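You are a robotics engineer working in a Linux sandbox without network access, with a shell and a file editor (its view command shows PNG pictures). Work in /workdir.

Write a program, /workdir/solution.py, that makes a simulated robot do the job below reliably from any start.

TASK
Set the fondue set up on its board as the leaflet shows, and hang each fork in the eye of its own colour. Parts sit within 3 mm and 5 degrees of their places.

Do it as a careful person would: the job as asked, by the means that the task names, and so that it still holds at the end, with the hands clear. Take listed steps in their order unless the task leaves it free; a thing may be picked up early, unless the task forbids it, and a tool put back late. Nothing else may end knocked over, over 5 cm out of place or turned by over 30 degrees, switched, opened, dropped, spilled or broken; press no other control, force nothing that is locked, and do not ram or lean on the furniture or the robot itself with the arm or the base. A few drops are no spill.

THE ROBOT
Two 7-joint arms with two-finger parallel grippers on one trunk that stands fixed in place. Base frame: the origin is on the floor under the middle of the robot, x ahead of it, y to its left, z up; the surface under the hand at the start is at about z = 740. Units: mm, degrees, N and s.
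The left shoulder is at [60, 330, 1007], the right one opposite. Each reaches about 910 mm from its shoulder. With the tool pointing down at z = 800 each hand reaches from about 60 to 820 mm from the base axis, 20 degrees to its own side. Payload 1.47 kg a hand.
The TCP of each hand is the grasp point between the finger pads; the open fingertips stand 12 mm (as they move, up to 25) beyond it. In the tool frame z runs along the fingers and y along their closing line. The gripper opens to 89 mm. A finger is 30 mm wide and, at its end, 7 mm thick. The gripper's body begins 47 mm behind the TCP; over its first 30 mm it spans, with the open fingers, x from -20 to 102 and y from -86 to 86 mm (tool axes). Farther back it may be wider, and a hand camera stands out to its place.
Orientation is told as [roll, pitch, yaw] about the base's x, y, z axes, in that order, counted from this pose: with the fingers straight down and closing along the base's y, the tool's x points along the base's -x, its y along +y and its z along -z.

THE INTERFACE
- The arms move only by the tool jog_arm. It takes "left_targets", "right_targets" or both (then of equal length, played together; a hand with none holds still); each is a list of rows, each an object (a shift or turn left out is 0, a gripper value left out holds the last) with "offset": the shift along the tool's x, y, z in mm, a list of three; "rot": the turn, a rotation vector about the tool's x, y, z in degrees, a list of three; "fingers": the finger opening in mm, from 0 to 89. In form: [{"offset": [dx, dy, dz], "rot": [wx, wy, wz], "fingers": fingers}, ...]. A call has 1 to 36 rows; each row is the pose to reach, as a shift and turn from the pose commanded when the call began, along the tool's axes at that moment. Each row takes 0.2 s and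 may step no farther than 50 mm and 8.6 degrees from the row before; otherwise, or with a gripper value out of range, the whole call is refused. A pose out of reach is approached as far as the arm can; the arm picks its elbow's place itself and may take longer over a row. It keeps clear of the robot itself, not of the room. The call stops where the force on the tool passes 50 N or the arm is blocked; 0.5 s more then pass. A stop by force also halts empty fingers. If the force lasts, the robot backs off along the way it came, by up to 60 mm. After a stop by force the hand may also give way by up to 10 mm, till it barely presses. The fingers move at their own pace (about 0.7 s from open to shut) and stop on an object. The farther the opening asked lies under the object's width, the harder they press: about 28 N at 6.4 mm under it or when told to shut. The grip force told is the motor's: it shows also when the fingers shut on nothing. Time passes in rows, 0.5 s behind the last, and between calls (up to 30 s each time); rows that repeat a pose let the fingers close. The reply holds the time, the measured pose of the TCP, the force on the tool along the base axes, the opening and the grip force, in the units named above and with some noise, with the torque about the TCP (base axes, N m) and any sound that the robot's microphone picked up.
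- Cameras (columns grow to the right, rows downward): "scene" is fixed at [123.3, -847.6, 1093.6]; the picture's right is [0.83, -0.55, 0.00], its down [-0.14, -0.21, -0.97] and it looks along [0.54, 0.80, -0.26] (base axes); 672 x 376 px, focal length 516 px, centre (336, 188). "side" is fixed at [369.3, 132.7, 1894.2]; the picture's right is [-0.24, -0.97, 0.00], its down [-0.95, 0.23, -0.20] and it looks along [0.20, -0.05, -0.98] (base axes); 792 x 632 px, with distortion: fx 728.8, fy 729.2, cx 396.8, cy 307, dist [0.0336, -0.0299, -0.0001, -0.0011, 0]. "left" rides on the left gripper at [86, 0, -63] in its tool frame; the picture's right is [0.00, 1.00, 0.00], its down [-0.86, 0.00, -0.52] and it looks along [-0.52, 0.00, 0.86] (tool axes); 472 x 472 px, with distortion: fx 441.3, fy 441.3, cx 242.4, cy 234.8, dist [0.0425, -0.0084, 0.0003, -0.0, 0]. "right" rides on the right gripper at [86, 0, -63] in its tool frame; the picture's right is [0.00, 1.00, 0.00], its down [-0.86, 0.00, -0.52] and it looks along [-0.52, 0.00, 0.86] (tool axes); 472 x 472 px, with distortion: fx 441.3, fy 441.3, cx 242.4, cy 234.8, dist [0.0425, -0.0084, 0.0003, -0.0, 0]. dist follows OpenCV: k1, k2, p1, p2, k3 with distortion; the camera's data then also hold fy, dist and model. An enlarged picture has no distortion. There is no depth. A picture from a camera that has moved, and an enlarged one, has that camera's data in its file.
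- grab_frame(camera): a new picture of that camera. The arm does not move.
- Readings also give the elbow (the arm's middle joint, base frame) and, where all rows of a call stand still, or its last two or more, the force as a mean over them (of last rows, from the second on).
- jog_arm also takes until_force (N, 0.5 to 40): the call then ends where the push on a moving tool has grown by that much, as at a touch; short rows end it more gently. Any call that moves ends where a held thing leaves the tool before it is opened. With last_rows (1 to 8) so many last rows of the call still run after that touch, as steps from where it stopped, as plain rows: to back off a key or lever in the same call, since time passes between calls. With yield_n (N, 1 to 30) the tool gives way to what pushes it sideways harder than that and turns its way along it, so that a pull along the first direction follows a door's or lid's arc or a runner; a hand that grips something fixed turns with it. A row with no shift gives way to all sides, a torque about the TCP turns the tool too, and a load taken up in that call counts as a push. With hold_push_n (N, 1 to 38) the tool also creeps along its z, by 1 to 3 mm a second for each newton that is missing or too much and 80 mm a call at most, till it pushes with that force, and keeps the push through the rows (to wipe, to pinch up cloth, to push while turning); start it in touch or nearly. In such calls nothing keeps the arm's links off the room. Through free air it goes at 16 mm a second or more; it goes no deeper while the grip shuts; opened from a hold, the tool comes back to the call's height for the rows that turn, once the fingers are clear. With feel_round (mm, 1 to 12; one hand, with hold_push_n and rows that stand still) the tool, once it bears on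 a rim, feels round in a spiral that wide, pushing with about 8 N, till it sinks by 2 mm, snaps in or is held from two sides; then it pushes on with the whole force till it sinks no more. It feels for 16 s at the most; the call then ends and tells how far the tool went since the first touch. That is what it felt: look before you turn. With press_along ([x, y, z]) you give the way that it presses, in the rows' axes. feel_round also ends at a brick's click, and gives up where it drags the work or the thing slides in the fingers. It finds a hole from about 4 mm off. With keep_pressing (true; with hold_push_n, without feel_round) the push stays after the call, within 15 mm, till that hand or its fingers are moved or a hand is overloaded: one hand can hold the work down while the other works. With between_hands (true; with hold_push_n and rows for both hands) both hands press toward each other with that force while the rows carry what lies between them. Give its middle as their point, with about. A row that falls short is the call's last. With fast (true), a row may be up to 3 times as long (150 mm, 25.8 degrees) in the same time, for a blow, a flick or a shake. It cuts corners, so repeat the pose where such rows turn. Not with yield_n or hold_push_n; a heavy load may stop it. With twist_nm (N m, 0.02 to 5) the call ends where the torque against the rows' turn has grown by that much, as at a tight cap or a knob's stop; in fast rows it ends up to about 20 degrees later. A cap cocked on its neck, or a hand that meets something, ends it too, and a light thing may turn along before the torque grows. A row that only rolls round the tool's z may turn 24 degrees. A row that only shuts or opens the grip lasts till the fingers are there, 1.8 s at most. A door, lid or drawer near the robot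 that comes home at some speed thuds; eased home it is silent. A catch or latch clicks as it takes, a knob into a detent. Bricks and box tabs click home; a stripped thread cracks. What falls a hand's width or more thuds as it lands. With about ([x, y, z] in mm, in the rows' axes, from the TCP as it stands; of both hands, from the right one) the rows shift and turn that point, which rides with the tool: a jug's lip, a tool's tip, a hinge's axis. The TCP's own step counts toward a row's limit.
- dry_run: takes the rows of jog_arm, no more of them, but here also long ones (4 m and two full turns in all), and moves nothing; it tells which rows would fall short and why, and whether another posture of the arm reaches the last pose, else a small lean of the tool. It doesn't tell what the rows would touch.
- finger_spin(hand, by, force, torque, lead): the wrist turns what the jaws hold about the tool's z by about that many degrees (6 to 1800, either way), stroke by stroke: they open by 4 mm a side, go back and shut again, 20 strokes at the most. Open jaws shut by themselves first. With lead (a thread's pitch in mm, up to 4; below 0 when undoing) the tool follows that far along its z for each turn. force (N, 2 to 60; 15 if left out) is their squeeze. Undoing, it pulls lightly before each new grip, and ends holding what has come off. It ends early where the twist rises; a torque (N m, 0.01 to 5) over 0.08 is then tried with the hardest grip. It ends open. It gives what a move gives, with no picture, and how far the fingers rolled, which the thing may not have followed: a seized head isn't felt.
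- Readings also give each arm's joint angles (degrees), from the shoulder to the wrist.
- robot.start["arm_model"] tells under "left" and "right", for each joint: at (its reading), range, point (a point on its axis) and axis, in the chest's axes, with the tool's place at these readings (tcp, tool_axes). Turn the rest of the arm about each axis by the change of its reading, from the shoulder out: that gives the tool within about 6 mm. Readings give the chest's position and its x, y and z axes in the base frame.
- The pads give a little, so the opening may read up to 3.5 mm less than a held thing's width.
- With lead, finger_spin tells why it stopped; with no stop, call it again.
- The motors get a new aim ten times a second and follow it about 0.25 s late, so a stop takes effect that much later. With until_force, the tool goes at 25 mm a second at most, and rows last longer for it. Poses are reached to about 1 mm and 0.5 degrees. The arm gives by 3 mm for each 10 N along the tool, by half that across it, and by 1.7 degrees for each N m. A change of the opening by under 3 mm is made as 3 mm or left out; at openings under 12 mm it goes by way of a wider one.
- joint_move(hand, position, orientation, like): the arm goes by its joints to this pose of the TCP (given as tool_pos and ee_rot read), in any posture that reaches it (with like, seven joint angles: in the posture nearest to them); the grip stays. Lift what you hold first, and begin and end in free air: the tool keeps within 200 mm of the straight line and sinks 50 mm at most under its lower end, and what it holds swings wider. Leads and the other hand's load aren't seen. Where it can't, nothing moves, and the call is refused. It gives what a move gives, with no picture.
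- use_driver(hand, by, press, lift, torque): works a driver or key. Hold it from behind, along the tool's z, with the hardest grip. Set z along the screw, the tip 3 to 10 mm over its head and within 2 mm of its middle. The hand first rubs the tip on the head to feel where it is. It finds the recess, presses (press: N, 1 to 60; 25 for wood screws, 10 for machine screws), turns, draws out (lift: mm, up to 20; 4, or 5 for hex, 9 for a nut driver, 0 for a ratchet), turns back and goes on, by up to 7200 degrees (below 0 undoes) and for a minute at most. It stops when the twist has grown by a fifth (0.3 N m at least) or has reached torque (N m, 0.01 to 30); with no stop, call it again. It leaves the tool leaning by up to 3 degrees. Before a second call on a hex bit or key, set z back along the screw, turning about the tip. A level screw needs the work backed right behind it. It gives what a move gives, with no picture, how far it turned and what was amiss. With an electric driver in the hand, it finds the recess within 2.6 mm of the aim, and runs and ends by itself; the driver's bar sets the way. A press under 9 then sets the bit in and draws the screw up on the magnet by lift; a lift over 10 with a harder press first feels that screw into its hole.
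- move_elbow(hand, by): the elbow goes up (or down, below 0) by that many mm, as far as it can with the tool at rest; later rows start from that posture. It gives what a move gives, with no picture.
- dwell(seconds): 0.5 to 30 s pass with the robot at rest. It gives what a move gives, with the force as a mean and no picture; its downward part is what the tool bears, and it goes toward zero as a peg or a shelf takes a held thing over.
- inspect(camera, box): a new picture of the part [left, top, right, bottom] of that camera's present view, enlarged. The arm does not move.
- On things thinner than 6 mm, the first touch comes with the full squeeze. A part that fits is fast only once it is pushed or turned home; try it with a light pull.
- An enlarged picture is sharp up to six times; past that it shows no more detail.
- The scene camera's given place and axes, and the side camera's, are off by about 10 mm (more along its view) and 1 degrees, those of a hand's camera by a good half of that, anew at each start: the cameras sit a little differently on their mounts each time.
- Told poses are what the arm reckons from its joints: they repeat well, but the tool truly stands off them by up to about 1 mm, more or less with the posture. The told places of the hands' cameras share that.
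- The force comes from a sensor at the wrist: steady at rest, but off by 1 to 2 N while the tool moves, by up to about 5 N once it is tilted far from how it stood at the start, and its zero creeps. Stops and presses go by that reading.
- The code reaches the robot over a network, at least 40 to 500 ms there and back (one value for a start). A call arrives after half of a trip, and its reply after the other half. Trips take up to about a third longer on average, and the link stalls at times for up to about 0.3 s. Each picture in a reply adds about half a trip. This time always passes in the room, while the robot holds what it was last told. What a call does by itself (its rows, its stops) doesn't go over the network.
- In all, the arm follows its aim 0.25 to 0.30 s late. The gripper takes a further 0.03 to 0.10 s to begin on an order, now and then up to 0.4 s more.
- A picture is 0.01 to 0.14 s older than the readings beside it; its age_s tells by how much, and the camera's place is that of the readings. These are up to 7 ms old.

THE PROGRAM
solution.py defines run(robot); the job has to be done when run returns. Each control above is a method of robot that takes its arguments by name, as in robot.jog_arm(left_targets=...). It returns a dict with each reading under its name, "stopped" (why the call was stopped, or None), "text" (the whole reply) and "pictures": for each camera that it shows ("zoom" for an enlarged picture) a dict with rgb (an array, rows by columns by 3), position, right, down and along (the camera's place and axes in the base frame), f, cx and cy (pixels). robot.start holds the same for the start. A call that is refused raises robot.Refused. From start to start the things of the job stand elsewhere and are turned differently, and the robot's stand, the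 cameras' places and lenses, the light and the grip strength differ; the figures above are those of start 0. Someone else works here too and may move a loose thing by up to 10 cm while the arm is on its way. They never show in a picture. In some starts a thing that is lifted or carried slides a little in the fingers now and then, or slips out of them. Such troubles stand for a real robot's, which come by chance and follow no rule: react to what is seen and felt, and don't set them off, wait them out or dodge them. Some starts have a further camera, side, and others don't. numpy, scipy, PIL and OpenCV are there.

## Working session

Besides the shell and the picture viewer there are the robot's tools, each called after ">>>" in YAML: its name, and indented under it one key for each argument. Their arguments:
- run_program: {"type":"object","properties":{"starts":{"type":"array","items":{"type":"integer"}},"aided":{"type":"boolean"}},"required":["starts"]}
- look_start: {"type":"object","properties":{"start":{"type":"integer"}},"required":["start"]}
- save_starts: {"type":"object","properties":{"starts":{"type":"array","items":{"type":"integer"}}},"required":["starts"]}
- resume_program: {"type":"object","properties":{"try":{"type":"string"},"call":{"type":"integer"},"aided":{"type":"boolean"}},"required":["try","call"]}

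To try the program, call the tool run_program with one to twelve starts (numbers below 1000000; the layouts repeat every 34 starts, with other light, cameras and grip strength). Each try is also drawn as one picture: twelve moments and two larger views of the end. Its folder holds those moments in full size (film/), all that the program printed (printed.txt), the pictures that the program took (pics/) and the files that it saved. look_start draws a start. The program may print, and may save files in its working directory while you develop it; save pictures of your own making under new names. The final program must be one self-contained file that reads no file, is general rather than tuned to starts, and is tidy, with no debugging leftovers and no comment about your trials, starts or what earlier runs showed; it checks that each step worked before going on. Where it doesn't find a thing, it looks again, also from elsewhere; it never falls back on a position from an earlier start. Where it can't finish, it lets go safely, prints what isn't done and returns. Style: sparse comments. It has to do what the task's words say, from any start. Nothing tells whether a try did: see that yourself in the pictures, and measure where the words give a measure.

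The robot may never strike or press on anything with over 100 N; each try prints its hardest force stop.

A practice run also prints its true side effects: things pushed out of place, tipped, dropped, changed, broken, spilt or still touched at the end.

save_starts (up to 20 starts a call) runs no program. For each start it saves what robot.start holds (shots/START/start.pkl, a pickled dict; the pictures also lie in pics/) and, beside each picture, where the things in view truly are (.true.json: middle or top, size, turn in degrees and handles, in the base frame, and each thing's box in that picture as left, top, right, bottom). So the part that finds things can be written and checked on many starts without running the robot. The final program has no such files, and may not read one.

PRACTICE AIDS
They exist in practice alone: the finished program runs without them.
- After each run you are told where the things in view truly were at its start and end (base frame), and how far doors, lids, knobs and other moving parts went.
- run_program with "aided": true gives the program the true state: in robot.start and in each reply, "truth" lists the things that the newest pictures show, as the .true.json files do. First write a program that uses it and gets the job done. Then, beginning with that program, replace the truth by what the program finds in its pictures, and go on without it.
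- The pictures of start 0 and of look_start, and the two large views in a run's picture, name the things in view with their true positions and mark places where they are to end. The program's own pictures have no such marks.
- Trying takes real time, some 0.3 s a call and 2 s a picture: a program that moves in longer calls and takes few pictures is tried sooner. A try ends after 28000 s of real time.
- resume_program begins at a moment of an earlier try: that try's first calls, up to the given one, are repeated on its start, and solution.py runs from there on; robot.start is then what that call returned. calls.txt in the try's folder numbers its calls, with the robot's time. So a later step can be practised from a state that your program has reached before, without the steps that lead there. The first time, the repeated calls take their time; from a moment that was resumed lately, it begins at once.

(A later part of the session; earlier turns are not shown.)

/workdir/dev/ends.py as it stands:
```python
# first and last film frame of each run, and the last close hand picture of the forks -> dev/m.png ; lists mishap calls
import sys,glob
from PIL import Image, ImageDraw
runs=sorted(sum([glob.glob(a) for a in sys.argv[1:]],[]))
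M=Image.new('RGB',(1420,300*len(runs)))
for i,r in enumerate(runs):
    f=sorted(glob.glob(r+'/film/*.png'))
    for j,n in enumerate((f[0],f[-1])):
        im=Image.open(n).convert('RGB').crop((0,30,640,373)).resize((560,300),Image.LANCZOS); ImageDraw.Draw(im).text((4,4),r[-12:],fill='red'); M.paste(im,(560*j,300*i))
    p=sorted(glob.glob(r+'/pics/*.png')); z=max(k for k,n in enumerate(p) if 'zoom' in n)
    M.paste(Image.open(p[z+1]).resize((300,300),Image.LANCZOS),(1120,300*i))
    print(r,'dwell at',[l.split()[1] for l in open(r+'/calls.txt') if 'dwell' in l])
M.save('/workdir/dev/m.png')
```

>>> run_program:
  starts: [771,772,773,774,775,776,777,778,779,780,781,782]
  aided: false

```text
start 771: the program ran to its end; ended at 903 s after 497 calls; force stops 0; side effects: none; picture: runs/054_start771/film.png
truly, at the start (base frame, mm): fondue board middle [610.0, 50.0, 812.0], turned -90.0 degrees; stove leg middle [677.0, -178.0, 785.0], turned -69.0 degrees; stove leg middle [691.0, -215.0, 785.0], turned -69.0 degrees; stove leg middle [705.0, -253.0, 785.0], turned -69.0 degrees; burner bowl middle [451.0, 85.0, 753.0], turned -33.0 degrees; fuel tin middle [393.0, -111.0, 756.0], turned 37.0 degrees; burner cover middle [446.0, -21.0, 747.0], turned -168.0 degrees; burner snuffer middle [868.0, -295.0, 752.0], turned 108.0 degrees; stove ring middle [426.0, 297.0, 756.0], turned -81.0 degrees; fondue pot middle [586.0, 496.0, 775.0], turned -73.0 degrees; splash guard middle [595.0, 304.0, 753.0], turned -83.0 degrees; red fondue fork middle [474.0, -288.0, 761.0], turned -85.0 degrees; yellow fondue fork middle [465.0, -186.0, 761.0], turned -85.0 degrees; green fondue fork middle [480.0, -355.0, 761.0], turned -85.0 degrees;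 blue fondue fork middle [471.0, -254.0, 761.0], turned -85.0 degrees; white fondue fork middle [468.0, -220.0, 761.0], turned -85.0 degrees
truly, at the end (base frame, mm): fondue board middle [610.0, 50.0, 812.0], turned -90.0 degrees; stove leg middle [672.0, 112.0, 800.0], turned -48.0 degrees; stove leg middle [579.0, 166.0, 800.0], turned -36.0 degrees; stove leg middle [579.0, 59.0, 800.0], turned -6.0 degrees; burner bowl middle [609.0, 112.0, 773.0], turned -23.0 degrees; fuel tin middle [611.0, 112.0, 780.0], turned 68.0 degrees; burner cover middle [610.0, 111.0, 793.0], turned -146.0 degrees; burner snuffer middle [610.0, 112.0, 806.0], turned 144.0 degrees; stove ring middle [620.0, 112.0, 834.0], turned -90.0 degrees; fondue pot middle [579.0, 111.0, 864.0], turned -90.0 degrees; splash guard middle [611.0, 112.0, 901.0], turned -101.0 degrees; red fondue fork middle [609.0, -86.0, 862.0], turned 99.0 degrees; yellow fondue fork middle [641.0, -68.0, 862.0], turned 129.0 degrees; green fondue fork middle [640.0, -32.0, 862.0], turned 132.0 degrees; blue fondue fork middle [610.0, -14.0, 862.0], turned 105.0 degrees; white fondue fork middle [579.0, -32.0, 862.0], turned 105.0 degrees
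The fondue set is up.

start 772: the program ran to its end; ended at 975 s after 496 calls; force stops 0; side effects: none; picture: runs/054_start772/film.png
truly, at the start (base frame, mm): fondue board middle [590.0, -5.0, 812.0], turned -89.0 degrees; stove leg middle [705.0, -243.0, 785.0], turned -84.0 degrees; stove leg middle [709.0, -283.0, 785.0], turned -84.0 degrees; stove leg middle [713.0, -323.0, 785.0], turned -84.0 degrees; burner bowl middle [413.0, 81.0, 753.0], turned 56.0 degrees; fuel tin middle [408.0, -65.0, 756.0], turned 85.0 degrees; burner cover middle [404.0, -174.0, 747.0], turned 38.0 degrees; burner snuffer middle [777.0, -478.0, 752.0], turned 157.0 degrees; stove ring middle [420.0, 231.0, 756.0], turned -93.0 degrees; fondue pot middle [618.0, 493.0, 775.0], turned -131.0 degrees; splash guard middle [642.0, 249.0, 753.0], turned -84.0 degrees; red fondue fork middle [554.0, -346.0, 761.0], turned -99.0 degrees; yellow fondue fork middle [569.0, -246.0, 761.0], turned -99.0 degrees; green fondue fork middle [543.0, -414.0, 761.0], turned -99.0 degrees; blue fondue fork middle [559.0, -313.0, 761.0], turned -99.0 degrees; white fondue fork middle [564.0, -279.0, 761.0], turned -99.0 degrees
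truly, at the end (base frame, mm): fondue board middle [590.0, -5.0, 812.0], turned -89.0 degrees; stove leg middle [650.0, 58.0, 800.0], turned -59.0 degrees; stove leg middle [557.0, 110.0, 800.0], turned -47.0 degrees; stove leg middle [559.0, 3.0, 800.0], turned -52.0 degrees; burner bowl middle [588.0, 57.0, 773.0], turned 63.0 degrees; fuel tin middle [589.0, 58.0, 780.0], turned 84.0 degrees; burner cover middle [589.0, 57.0, 793.0], turned 50.0 degrees; burner snuffer middle [588.0, 57.0, 806.0], turned -131.0 degrees; stove ring middle [599.0, 57.0, 834.0], turned -89.0 degrees; fondue pot middle [558.0, 56.0, 864.0], turned -89.0 degrees; splash guard middle [588.0, 57.0, 901.0], turned -133.0 degrees; red fondue fork middle [591.0, -140.0, 862.0], turned 110.0 degrees; yellow fondue fork middle [622.0, -121.0, 862.0], turned 125.0 degrees; green fondue fork middle [622.0, -85.0, 862.0], turned 98.0 degrees; blue fondue fork middle [591.0, -69.0, 862.0], turned 131.0 degrees; white fondue fork middle [559.0, -87.0, 862.0], turned 131.0 degrees
The fondue set is up.

start 773: the program ran to its end; ended at 993 s after 532 calls; force stops 0; side effects: none; picture: runs/054_start773/film.png
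truly, at the start (base frame, mm): fondue board middle [560.0, 0.0, 812.0], turned -90.0 degrees; stove leg middle [634.0, -245.0, 785.0], turned -100.0 degrees; stove leg middle [628.0, -284.0, 785.0], turned -100.0 degrees; stove leg middle [621.0, -324.0, 785.0], turned -100.0 degrees; burner bowl middle [354.0, 17.0, 753.0], turned -11.0 degrees; fuel tin middle [346.0, 127.0, 756.0], turned -89.0 degrees; burner cover middle [418.0, -159.0, 747.0], turned -89.0 degrees; burner snuffer middle [717.0, -391.0, 752.0], turned -59.0 degrees; stove ring middle [430.0, 244.0, 756.0], turned -94.0 degrees; fondue pot middle [521.0, 472.0, 775.0], turned -84.0 degrees; splash guard middle [615.0, 294.0, 753.0], turned -71.0 degrees; red fondue fork middle [463.0, -331.0, 761.0], turned -83.0 degrees; yellow fondue fork middle [451.0, -230.0, 761.0], turned -83.0 degrees; green fondue fork middle [472.0, -399.0, 761.0], turned -83.0 degrees; blue fondue fork middle [459.0, -297.0, 761.0], turned -83.0 degrees; white fondue fork middle [455.0, -264.0, 761.0], turned -83.0 degrees
truly, at the end (base frame, mm): fondue board middle [560.0, 0.0, 812.0], turned -90.0 degrees; stove leg middle [622.0, 62.0, 800.0], turned -73.0 degrees; stove leg middle [529.0, 116.0, 800.0], turned -61.0 degrees; stove leg middle [529.0, 8.0, 800.0], turned -124.0 degrees; burner bowl middle [560.0, 62.0, 773.0], turned 8.0 degrees; fuel tin middle [560.0, 61.0, 780.0], turned -82.0 degrees; burner cover middle [561.0, 61.0, 793.0], turned -123.0 degrees; burner snuffer middle [560.0, 62.0, 806.0], turned -15.0 degrees; stove ring middle [570.0, 62.0, 834.0], turned -90.0 degrees; fondue pot middle [529.0, 61.0, 864.0], turned -89.0 degrees; splash guard middle [560.0, 61.0, 901.0], turned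 -101.0 degrees; red fondue fork middle [560.0, -136.0, 862.0], turned 126.0 degrees; yellow fondue fork middle [592.0, -118.0, 862.0], turned 97.0 degrees; green fondue fork middle [591.0, -82.0, 862.0], turned 130.0 degrees; blue fondue fork middle [560.0, -64.0, 862.0], turned 133.0 degrees; white fondue fork middle [529.0, -82.0, 862.0], turned 103.0 degrees
The fondue set is up.

start 774: the program ran to its end; ended at 927 s after 464 calls; force stops 0; side effects: none; picture: runs/054_start774/film.png
truly, at the start (base frame, mm): fondue board middle [660.0, 0.0, 812.0], turned -90.0 degrees; stove leg middle [738.0, -231.0, 785.0], turned -87.0 degrees; stove leg middle [739.0, -271.0, 785.0], turned -87.0 degrees; stove leg middle [741.0, -311.0, 785.0], turned -87.0 degrees; burner bowl middle [484.0, -44.0, 753.0], turned 174.0 degrees; fuel tin middle [467.0, 65.0, 756.0], turned 106.0 degrees; burner cover middle [455.0, -161.0, 747.0], turned -80.0 degrees; burner snuffer middle [862.0, -267.0, 752.0], turned 128.0 degrees; stove ring middle [483.0, 273.0, 756.0], turned -111.0 degrees; fondue pot middle [719.0, 455.0, 775.0], turned -78.0 degrees; splash guard middle [660.0, 253.0, 753.0], turned -97.0 degrees; red fondue fork middle [569.0, -368.0, 761.0], turned -73.0 degrees; yellow fondue fork middle [540.0, -270.0, 761.0], turned -73.0 degrees; green fondue fork middle [589.0, -433.0, 761.0], turned -73.0 degrees; blue fondue fork middle [559.0, -335.0, 761.0], turned -73.0 degrees; white fondue fork middle [549.0, -302.0, 761.0], turned -73.0 degrees
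truly, at the end (base frame, mm): fondue board middle [660.0, 0.0, 812.0], turned -90.0 degrees; stove leg middle [722.0, 62.0, 800.0], turned -65.0 degrees; stove leg middle [630.0, 116.0, 800.0], turned -54.0 degrees; stove leg middle [629.0, 8.0, 800.0], turned -88.0 degrees; burner bowl middle [660.0, 62.0, 773.0], turned 132.0 degrees; fuel tin middle [660.0, 61.0, 780.0], turned 115.0 degrees; burner cover middle [660.0, 61.0, 793.0], turned -83.0 degrees; burner snuffer middle [660.0, 62.0, 806.0], turned 160.0 degrees; stove ring middle [670.0, 62.0, 834.0], turned -90.0 degrees; fondue pot middle [630.0, 62.0, 864.0], turned -90.0 degrees; splash guard middle [661.0, 61.0, 901.0], turned -113.0 degrees; red fondue fork middle [661.0, -136.0, 862.0], turned 93.0 degrees; yellow fondue fork middle [692.0, -119.0, 862.0], turned 94.0 degrees; green fondue fork middle [692.0, -83.0, 862.0], turned 96.0 degrees; blue fondue fork middle [662.0, -64.0, 862.0], turned 99.0 degrees; white fondue fork middle [630.0, -82.0, 862.0], turned 99.0 degrees
The fondue set is up.

start 775: the program ran to its end; ended at 815 s after 456 calls; force stops 0; side effects: none; picture: runs/054_start775/film.png
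truly, at the start (base frame, mm): fondue board middle [631.0, -9.0, 812.0], turned -93.0 degrees; stove leg middle [760.0, -239.0, 785.0], turned -88.0 degrees; stove leg middle [762.0, -279.0, 785.0], turned -88.0 degrees; stove leg middle [764.0, -319.0, 785.0], turned -88.0 degrees; burner bowl middle [420.0, -3.0, 753.0], turned 117.0 degrees; fuel tin middle [466.0, 97.0, 756.0], turned -69.0 degrees; burner cover middle [452.0, -164.0, 747.0], turned 8.0 degrees; burner snuffer middle [767.0, -519.0, 752.0], turned -77.0 degrees; stove ring middle [508.0, 257.0, 756.0], turned -87.0 degrees; fondue pot middle [689.0, 466.0, 775.0], turned 149.0 degrees; splash guard middle [724.0, 258.0, 753.0], turned -93.0 degrees; red fondue fork middle [593.0, -333.0, 761.0], turned -88.0 degrees; yellow fondue fork middle [590.0, -231.0, 761.0], turned -88.0 degrees; green fondue fork middle [595.0, -401.0, 761.0], turned -88.0 degrees; blue fondue fork middle [592.0, -299.0, 761.0], turned -88.0 degrees; white fondue fork middle [591.0, -265.0, 761.0], turned -88.0 degrees
truly, at the end (base frame, mm): fondue board middle [631.0, -9.0, 812.0], turned -93.0 degrees; stove leg middle [695.0, 50.0, 800.0], turned -34.0 degrees; stove leg middle [606.0, 108.0, 800.0], turned -52.0 degrees; stove leg middle [600.0, 1.0, 800.0], turned -86.0 degrees; burner bowl middle [634.0, 53.0, 773.0], turned 135.0 degrees; fuel tin middle [635.0, 52.0, 780.0], turned -66.0 degrees; burner cover middle [634.0, 52.0, 793.0], turned -26.0 degrees; burner snuffer middle [634.0, 52.0, 806.0], turned -29.0 degrees; stove ring middle [643.0, 53.0, 834.0], turned -93.0 degrees; fondue pot middle [605.0, 55.0, 865.0], turned -94.0 degrees; splash guard middle [634.0, 53.0, 902.0], turned -113.0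 degrees; red fondue fork middle [623.0, -145.0, 862.0], turned 108.0 degrees; yellow fondue fork middle [656.0, -128.0, 862.0], turned 108.0 degrees; green fondue fork middle [658.0, -92.0, 862.0], turned 97.0 degrees; blue fondue fork middle [627.0, -72.0, 862.0], turned 114.0 degrees; white fondue fork middle [595.0, -89.0, 862.0], turned 114.0 degrees
The fondue set is up.

start 776: the program ran to its end; ended at 1038 s after 572 calls; force stops 0; side effects: none; picture: runs/054_start776/film.png
truly, at the start (base frame, mm): fondue board middle [622.0, -107.0, 812.0], turned -91.0 degrees; stove leg middle [673.0, -339.0, 785.0], turned -78.0 degrees; stove leg middle [681.0, -378.0, 785.0], turned -78.0 degrees; stove leg middle [689.0, -418.0, 785.0], turned -78.0 degrees; burner bowl middle [458.0, -80.0, 753.0], turned -121.0 degrees; fuel tin middle [357.0, -283.0, 756.0], turned -1.0 degrees; burner cover middle [412.0, -203.0, 747.0], turned -64.0 degrees; burner snuffer middle [807.0, -596.0, 752.0], turned -17.0 degrees; stove ring middle [447.0, 172.0, 756.0], turned -96.0 degrees; fondue pot middle [547.0, 403.0, 775.0], turned 92.0 degrees; splash guard middle [624.0, 188.0, 753.0], turned -95.0 degrees; red fondue fork middle [466.0, -459.0, 761.0], turned -100.0 degrees; yellow fondue fork middle [483.0, -359.0, 761.0], turned -100.0 degrees; green fondue fork middle [455.0, -526.0, 761.0], turned -100.0 degrees; blue fondue fork middle [472.0, -426.0, 761.0], turned -100.0 degrees; white fondue fork middle [478.0, -392.0, 761.0], turned -100.0 degrees
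truly, at the end (base frame, mm): fondue board middle [622.0, -107.0, 812.0], turned -91.0 degrees; stove leg middle [685.0, -46.0, 800.0], turned -53.0 degrees; stove leg middle [594.0, 10.0, 800.0], turned -41.0 degrees; stove leg middle [591.0, -97.0, 800.0], turned -77.0 degrees; burner bowl middle [624.0, -45.0, 773.0], turned -169.0 degrees; fuel tin middle [624.0, -44.0, 780.0], turned -31.0 degrees; burner cover middle [624.0, -44.0, 793.0], turned -57.0 degrees; burner snuffer middle [623.0, -45.0, 806.0], turned 59.0 degrees; stove ring middle [633.0, -45.0, 834.0], turned -92.0 degrees; fondue pot middle [593.0, -44.0, 864.0], turned -91.0 degrees; splash guard middle [624.0, -45.0, 901.0], turned -111.0 degrees; red fondue fork middle [619.0, -242.0, 862.0], turned 114.0 degrees; yellow fondue fork middle [651.0, -225.0, 862.0], turned 85.0 degrees; green fondue fork middle [652.0, -189.0, 862.0], turned 89.0 degrees; blue fondue fork middle [620.0, -170.0, 862.0], turned 121.0 degrees; white fondue fork middle [589.0, -187.0, 862.0], turned 90.0 degrees
The fondue set is up.

start 777: the program ran to its end; ended at 878 s after 495 calls; force stops 0; side effects: none; picture: runs/054_start777/film.png
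truly, at the start (base frame, mm): fondue board middle [610.0, 100.0, 812.0], turned -90.0 degrees; stove leg middle [660.0, -161.0, 785.0], turned -80.0 degrees; stove leg middle [667.0, -201.0, 785.0], turned -80.0 degrees; stove leg middle [674.0, -240.0, 785.0], turned -80.0 degrees; burner bowl middle [476.0, 89.0, 753.0], turned 89.0 degrees; fuel tin middle [395.0, 78.0, 756.0], turned -154.0 degrees; burner cover middle [415.0, -23.0, 747.0], turned 97.0 degrees; burner snuffer middle [635.0, -372.0, 752.0], turned 175.0 degrees; stove ring middle [427.0, 260.0, 756.0], turned -92.0 degrees; fondue pot middle [582.0, 526.0, 775.0], turned -70.0 degrees; splash guard middle [630.0, 340.0, 753.0], turned -90.0 degrees; red fondue fork middle [478.0, -238.0, 761.0], turned -89.0 degrees; yellow fondue fork middle [477.0, -136.0, 761.0], turned -89.0 degrees; green fondue fork middle [478.0, -306.0, 761.0], turned -89.0 degrees; blue fondue fork middle [477.0, -204.0, 761.0], turned -89.0 degrees; white fondue fork middle [477.0, -170.0, 761.0], turned -89.0 degrees
truly, at the end (base frame, mm): fondue board middle [610.0, 100.0, 812.0], turned -90.0 degrees; stove leg middle [672.0, 162.0, 800.0], turned -56.0 degrees; stove leg middle [579.0, 216.0, 800.0], turned -21.0 degrees; stove leg middle [579.0, 109.0, 800.0], turned -114.0 degrees; burner bowl middle [610.0, 161.0, 773.0], turned 102.0 degrees; fuel tin middle [611.0, 162.0, 780.0], turned -134.0 degrees; burner cover middle [610.0, 162.0, 793.0], turned 65.0 degrees; burner snuffer middle [611.0, 162.0, 806.0], turned -140.0 degrees; stove ring middle [620.0, 162.0, 834.0], turned -90.0 degrees; fondue pot middle [580.0, 162.0, 865.0], turned -90.0 degrees; splash guard middle [610.0, 162.0, 901.0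], turned -108.0 degrees; red fondue fork middle [611.0, -36.0, 862.0], turned 71.0 degrees; yellow fondue fork middle [641.0, -18.0, 862.0], turned 89.0 degrees; green fondue fork middle [642.0, 18.0, 862.0], turned 47.0 degrees; blue fondue fork middle [610.0, 35.0, 862.0], turned 47.0 degrees; white fondue fork middle [579.0, 18.0, 862.0], turned 74.0 degrees
The ring's slat could not be put back.
The fondue set is up.

start 778: the program ran to its end; ended at 882 s after 493 calls; force stops 0; side effects: none; picture: runs/054_start778/film.png
truly, at the start (base frame, mm): fondue board middle [507.0, -5.0, 812.0], turned -90.0 degrees; stove leg middle [634.0, -241.0, 785.0], turned -87.0 degrees; stove leg middle [636.0, -281.0, 785.0], turned -87.0 degrees; stove leg middle [638.0, -321.0, 785.0], turned -87.0 degrees; burner bowl middle [504.0, 423.0, 753.0], turned -93.0 degrees; fuel tin middle [348.0, 42.0, 756.0], turned -31.0 degrees; burner cover middle [345.0, -125.0, 747.0], turned -22.0 degrees; burner snuffer middle [653.0, -395.0, 752.0], turned 76.0 degrees; stove ring middle [405.0, 265.0, 756.0], turned -91.0 degrees; fondue pot middle [760.0, 361.0, 775.0], turned 81.0 degrees; splash guard middle [560.0, 275.0, 753.0], turned -90.0 degrees; red fondue fork middle [471.0, -311.0, 761.0], turned -98.0 degrees; yellow fondue fork middle [485.0, -210.0, 761.0], turned -98.0 degrees; green fondue fork middle [462.0, -379.0, 761.0], turned -98.0 degrees; blue fondue fork middle [476.0, -278.0, 761.0], turned -98.0 degrees; white fondue fork middle [480.0, -244.0, 761.0], turned -98.0 degrees
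truly, at the end (base frame, mm): fondue board middle [507.0, -5.0, 812.0], turned -90.0 degrees; stove leg middle [568.0, 58.0, 800.0], turned -59.0 degrees; stove leg middle [476.0, 111.0, 800.0], turned -46.0 degrees; stove leg middle [476.0, 4.0, 800.0], turned -83.0 degrees; burner bowl middle [507.0, 57.0, 773.0], turned -136.0 degrees; fuel tin middle [508.0, 58.0, 780.0], turned -39.0 degrees; burner cover middle [507.0, 57.0, 793.0], turned -17.0 degrees; burner snuffer middle [507.0, 58.0, 806.0], turned 122.0 degrees; stove ring middle [516.0, 58.0, 834.0], turned -90.0 degrees; fondue pot middle [475.0, 57.0, 864.0], turned -89.0 degrees; splash guard middle [507.0, 57.0, 901.0], turned -115.0 degrees; red fondue fork middle [508.0, -141.0, 862.0], turned 113.0 degrees; yellow fondue fork middle [539.0, -123.0, 862.0], turned 92.0 degrees; green fondue fork middle [539.0, -88.0, 862.0], turned 64.0 degrees; blue fondue fork middle [507.0, -68.0, 862.0], turned 120.0 degrees; white fondue fork middle [476.0, -86.0, 862.0], turned 150.0 degrees
The fondue set is up.

start 779: the program ran to its end; ended at 979 s after 527 calls; force stops 0; side effects: none; picture: runs/054_start779/film.png
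truly, at the start (base frame, mm): fondue board middle [667.0, 39.0, 812.0], turned -87.0 degrees; stove leg middle [708.0, -215.0, 785.0], turned -95.0 degrees; stove leg middle [705.0, -254.0, 785.0], turned -95.0 degrees; stove leg middle [701.0, -294.0, 785.0], turned -95.0 degrees; burner bowl middle [454.0, 48.0, 753.0], turned -6.0 degrees; fuel tin middle [477.0, 143.0, 756.0], turned -20.0 degrees; burner cover middle [494.0, -69.0, 747.0], turned -105.0 degrees; burner snuffer middle [734.0, -373.0, 752.0], turned -60.0 degrees; stove ring middle [508.0, 292.0, 756.0], turned -78.0 degrees; fondue pot middle [707.0, 518.0, 775.0], turned 142.0 degrees; splash guard middle [699.0, 294.0, 753.0], turned -90.0 degrees; red fondue fork middle [517.0, -275.0, 761.0], turned -79.0 degrees; yellow fondue fork middle [499.0, -175.0, 761.0], turned -79.0 degrees; green fondue fork middle [530.0, -342.0, 761.0], turned -79.0 degrees; blue fondue fork middle [511.0, -242.0, 761.0], turned -79.0 degrees; white fondue fork middle [505.0, -209.0, 761.0], turned -79.0 degrees
truly, at the end (base frame, mm): fondue board middle [667.0, 39.0, 812.0], turned -87.0 degrees; stove leg middle [726.0, 104.0, 800.0], turned -12.0 degrees; stove leg middle [631.0, 154.0, 800.0], turned -62.0 degrees; stove leg middle [635.0, 46.0, 800.0], turned -96.0 degrees; burner bowl middle [663.0, 101.0, 773.0], turned 9.0 degrees; fuel tin middle [664.0, 101.0, 780.0], turned -17.0 degrees; burner cover middle [664.0, 101.0, 793.0], turned -143.0 degrees; burner snuffer middle [664.0, 101.0, 806.0], turned -51.0 degrees; stove ring middle [674.0, 102.0, 834.0], turned -87.0 degrees; fondue pot middle [634.0, 100.0, 864.0], turned -87.0 degrees; splash guard middle [665.0, 102.0, 901.0],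 turned -108.0 degrees; red fondue fork middle [674.0, -97.0, 862.0], turned 123.0 degrees; yellow fondue fork middle [705.0, -76.0, 862.0], turned 126.0 degrees; green fondue fork middle [702.0, -41.0, 862.0], turned 99.0 degrees; blue fondue fork middle [671.0, -24.0, 862.0], turned 132.0 degrees; white fondue fork middle [640.0, -44.0, 862.0], turned 116.0 degrees
The fondue set is up.

start 780: the program ran to its end; ended at 892 s after 472 calls; force stops 0; side effects: none; picture: runs/054_start780/film.png
truly, at the start (base frame, mm): fondue board middle [535.0, 0.0, 812.0], turned -90.0 degrees; stove leg middle [670.0, -203.0, 785.0], turned -109.0 degrees; stove leg middle [657.0, -241.0, 785.0], turned -109.0 degrees; stove leg middle [644.0, -279.0, 785.0], turned -109.0 degrees; burner bowl middle [387.0, -96.0, 753.0], turned -65.0 degrees; fuel tin middle [321.0, 2.0, 756.0], turned -125.0 degrees; burner cover middle [303.0, -231.0, 747.0], turned -38.0 degrees; burner snuffer middle [413.0, -502.0, 752.0], turned 27.0 degrees; stove ring middle [394.0, 263.0, 756.0], turned -113.0 degrees; fondue pot middle [642.0, 436.0, 775.0], turned 100.0 degrees; splash guard middle [598.0, 260.0, 753.0], turned -83.0 degrees; red fondue fork middle [462.0, -333.0, 761.0], turned -97.0 degrees; yellow fondue fork middle [474.0, -232.0, 761.0], turned -97.0 degrees; green fondue fork middle [454.0, -401.0, 761.0], turned -97.0 degrees; blue fondue fork middle [466.0, -300.0, 761.0], turned -97.0 degrees; white fondue fork middle [470.0, -266.0, 761.0], turned -97.0 degrees
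truly, at the end (base frame, mm): fondue board middle [535.0, 0.0, 812.0], turned -90.0 degrees; stove leg middle [596.0, 62.0, 800.0], turned -85.0 degrees; stove leg middle [503.0, 116.0, 800.0], turned -73.0 degrees; stove leg middle [503.0, 8.0, 800.0], turned -133.0 degrees; burner bowl middle [535.0, 62.0, 773.0], turned -31.0 degrees; fuel tin middle [535.0, 61.0, 780.0], turned -103.0 degrees; burner cover middle [535.0, 62.0, 793.0], turned -1.0 degrees; burner snuffer middle [535.0, 62.0, 806.0], turned 93.0 degrees; stove ring middle [544.0, 62.0, 834.0], turned -90.0 degrees; fondue pot middle [503.0, 61.0, 864.0], turned -89.0 degrees; splash guard middle [535.0, 62.0, 901.0], turned -105.0 degrees; red fondue fork middle [535.0, -137.0, 862.0], turned 112.0 degrees; yellow fondue fork middle [567.0, -118.0, 862.0], turned 113.0 degrees; green fondue fork middle [566.0, -83.0, 862.0], turned 101.0 degrees; blue fondue fork middle [535.0, -65.0, 862.0], turned 119.0 degrees; white fondue fork middle [504.0, -81.0, 862.0], turned 119.0 degrees
The fondue set is up.

start 781: the program ran to its end; ended at 965 s after 468 calls; force stops 0; side effects: none; picture: runs/054_start781/film.png
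truly, at the start (base frame, mm): fondue board middle [671.0, 44.0, 812.0], turned -93.0 degrees; stove leg middle [741.0, -190.0, 785.0], turned -90.0 degrees; stove leg middle [741.0, -230.0, 785.0], turned -90.0 degrees; stove leg middle [741.0, -270.0, 785.0], turned -90.0 degrees; burner bowl middle [512.0, 179.0, 753.0], turned -60.0 degrees; fuel tin middle [437.0, -253.0, 756.0], turned -127.0 degrees; burner cover middle [464.0, -26.0, 747.0], turned 69.0 degrees; burner snuffer middle [649.0, -411.0, 752.0], turned 4.0 degrees; stove ring middle [528.0, 337.0, 756.0], turned -89.0 degrees; fondue pot middle [704.0, 521.0, 775.0], turned -105.0 degrees; splash guard middle [756.0, 324.0, 753.0], turned -84.0 degrees; red fondue fork middle [590.0, -277.0, 761.0], turned -82.0 degrees; yellow fondue fork middle [577.0, -176.0, 761.0], turned -82.0 degrees; green fondue fork middle [599.0, -345.0, 761.0], turned -82.0 degrees; blue fondue fork middle [586.0, -244.0, 761.0], turned -82.0 degrees; white fondue fork middle [581.0, -210.0, 761.0], turned -82.0 degrees
truly, at the end (base frame, mm): fondue board middle [671.0, 44.0, 812.0], turned -93.0 degrees; stove leg middle [735.0, 103.0, 800.0], turned -39.0 degrees; stove leg middle [645.0, 161.0, 800.0], turned -59.0 degrees; stove leg middle [639.0, 54.0, 800.0], turned -92.0 degrees; burner bowl middle [674.0, 106.0, 773.0], turned -62.0 degrees; fuel tin middle [674.0, 105.0, 780.0], turned -90.0 degrees; burner cover middle [674.0, 105.0, 793.0], turned 31.0 degrees; burner snuffer middle [674.0, 106.0, 806.0], turned 47.0 degrees; stove ring middle [683.0, 106.0, 834.0], turned -93.0 degrees; fondue pot middle [643.0, 108.0, 864.0], turned -92.0 degrees; splash guard middle [674.0, 105.0, 901.0],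 turned -104.0 degrees; red fondue fork middle [664.0, -91.0, 862.0], turned 112.0 degrees; yellow fondue fork middle [696.0, -75.0, 862.0], turned 127.0 degrees; green fondue fork middle [699.0, -40.0, 862.0], turned 100.0 degrees; blue fondue fork middle [667.0, -20.0, 862.0], turned 117.0 degrees; white fondue fork middle [636.0, -37.0, 862.0], turned 117.0 degrees
The fondue set is up.

start 782: the program ran to its end; ended at 898 s after 467 calls; force stops 0; side effects: none; picture: runs/054_start782/film.png
truly, at the start (base frame, mm): fondue board middle [680.0, -10.0, 812.0], turned -87.0 degrees; stove leg middle [733.0, -222.0, 785.0], turned -72.0 degrees; stove leg middle [745.0, -260.0, 785.0], turned -72.0 degrees; stove leg middle [757.0, -298.0, 785.0], turned -72.0 degrees; burner bowl middle [453.0, 136.0, 753.0], turned -83.0 degrees; fuel tin middle [519.0, -90.0, 756.0], turned 99.0 degrees; burner cover middle [447.0, 3.0, 747.0], turned -14.0 degrees; burner snuffer middle [751.0, -472.0, 752.0], turned 34.0 degrees; stove ring middle [484.0, 261.0, 756.0], turned -94.0 degrees; fondue pot middle [589.0, 451.0, 775.0], turned -74.0 degrees; splash guard middle [694.0, 250.0, 753.0], turned -104.0 degrees; red fondue fork middle [531.0, -314.0, 761.0], turned -93.0 degrees; yellow fondue fork middle [537.0, -213.0, 761.0], turned -93.0 degrees; green fondue fork middle [528.0, -382.0, 761.0], turned -93.0 degrees; blue fondue fork middle [533.0, -280.0, 761.0], turned -93.0 degrees; white fondue fork middle [535.0, -247.0, 761.0], turned -93.0 degrees
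truly, at the end (base frame, mm): fondue board middle [680.0, -10.0, 812.0], turned -87.0 degrees; stove leg middle [739.0, 55.0, 800.0], turned -53.0 degrees; stove leg middle [643.0, 104.0, 800.0], turned -42.0 degrees; stove leg middle [648.0, -3.0, 800.0], turned -76.0 degrees; burner bowl middle [677.0, 51.0, 773.0], turned -141.0 degrees; fuel tin middle [676.0, 51.0, 780.0], turned 58.0 degrees; burner cover middle [677.0, 51.0, 793.0], turned 6.0 degrees; burner snuffer middle [678.0, 52.0, 806.0], turned 77.0 degrees; stove ring middle [687.0, 53.0, 834.0], turned -87.0 degrees; fondue pot middle [645.0, 51.0, 865.0], turned -86.0 degrees; splash guard middle [677.0, 51.0, 901.0], turned -121.0 degrees; red fondue fork middle [687.0, -146.0, 862.0], turned 91.0 degrees; yellow fondue fork middle [718.0, -125.0, 862.0], turned 122.0 degrees; green fondue fork middle [716.0, -91.0, 862.0], turned 95.0 degrees; blue fondue fork middle [684.0, -73.0, 862.0], turned 127.0 degrees; white fondue fork middle [654.0, -92.0, 862.0], turned 111.0 degrees
The fondue set is up.
```

```bash
cd /workdir && cmp solution.py dev/final_v13.py && wc -l solution.py && ls runs | tail -15 && python dev/ends.py 'runs/054_start77[1-6]'
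```

```text
2210 solution.py
053_start768
053_start769
053_start770
054_start771
054_start772
054_start773
054_start774
054_start775
054_start776
054_start777
054_start778
054_start779
054_start780
054_start781
054_start782
runs/054_start771 dwell at ['376.9']
runs/054_start772 dwell at ['327.4']
runs/054_start773 dwell at ['900.4']
runs/054_start774 dwell at []
runs/054_start775 dwell at []
runs/054_start776 dwell at ['213.2', '602.5', '685.3']
```

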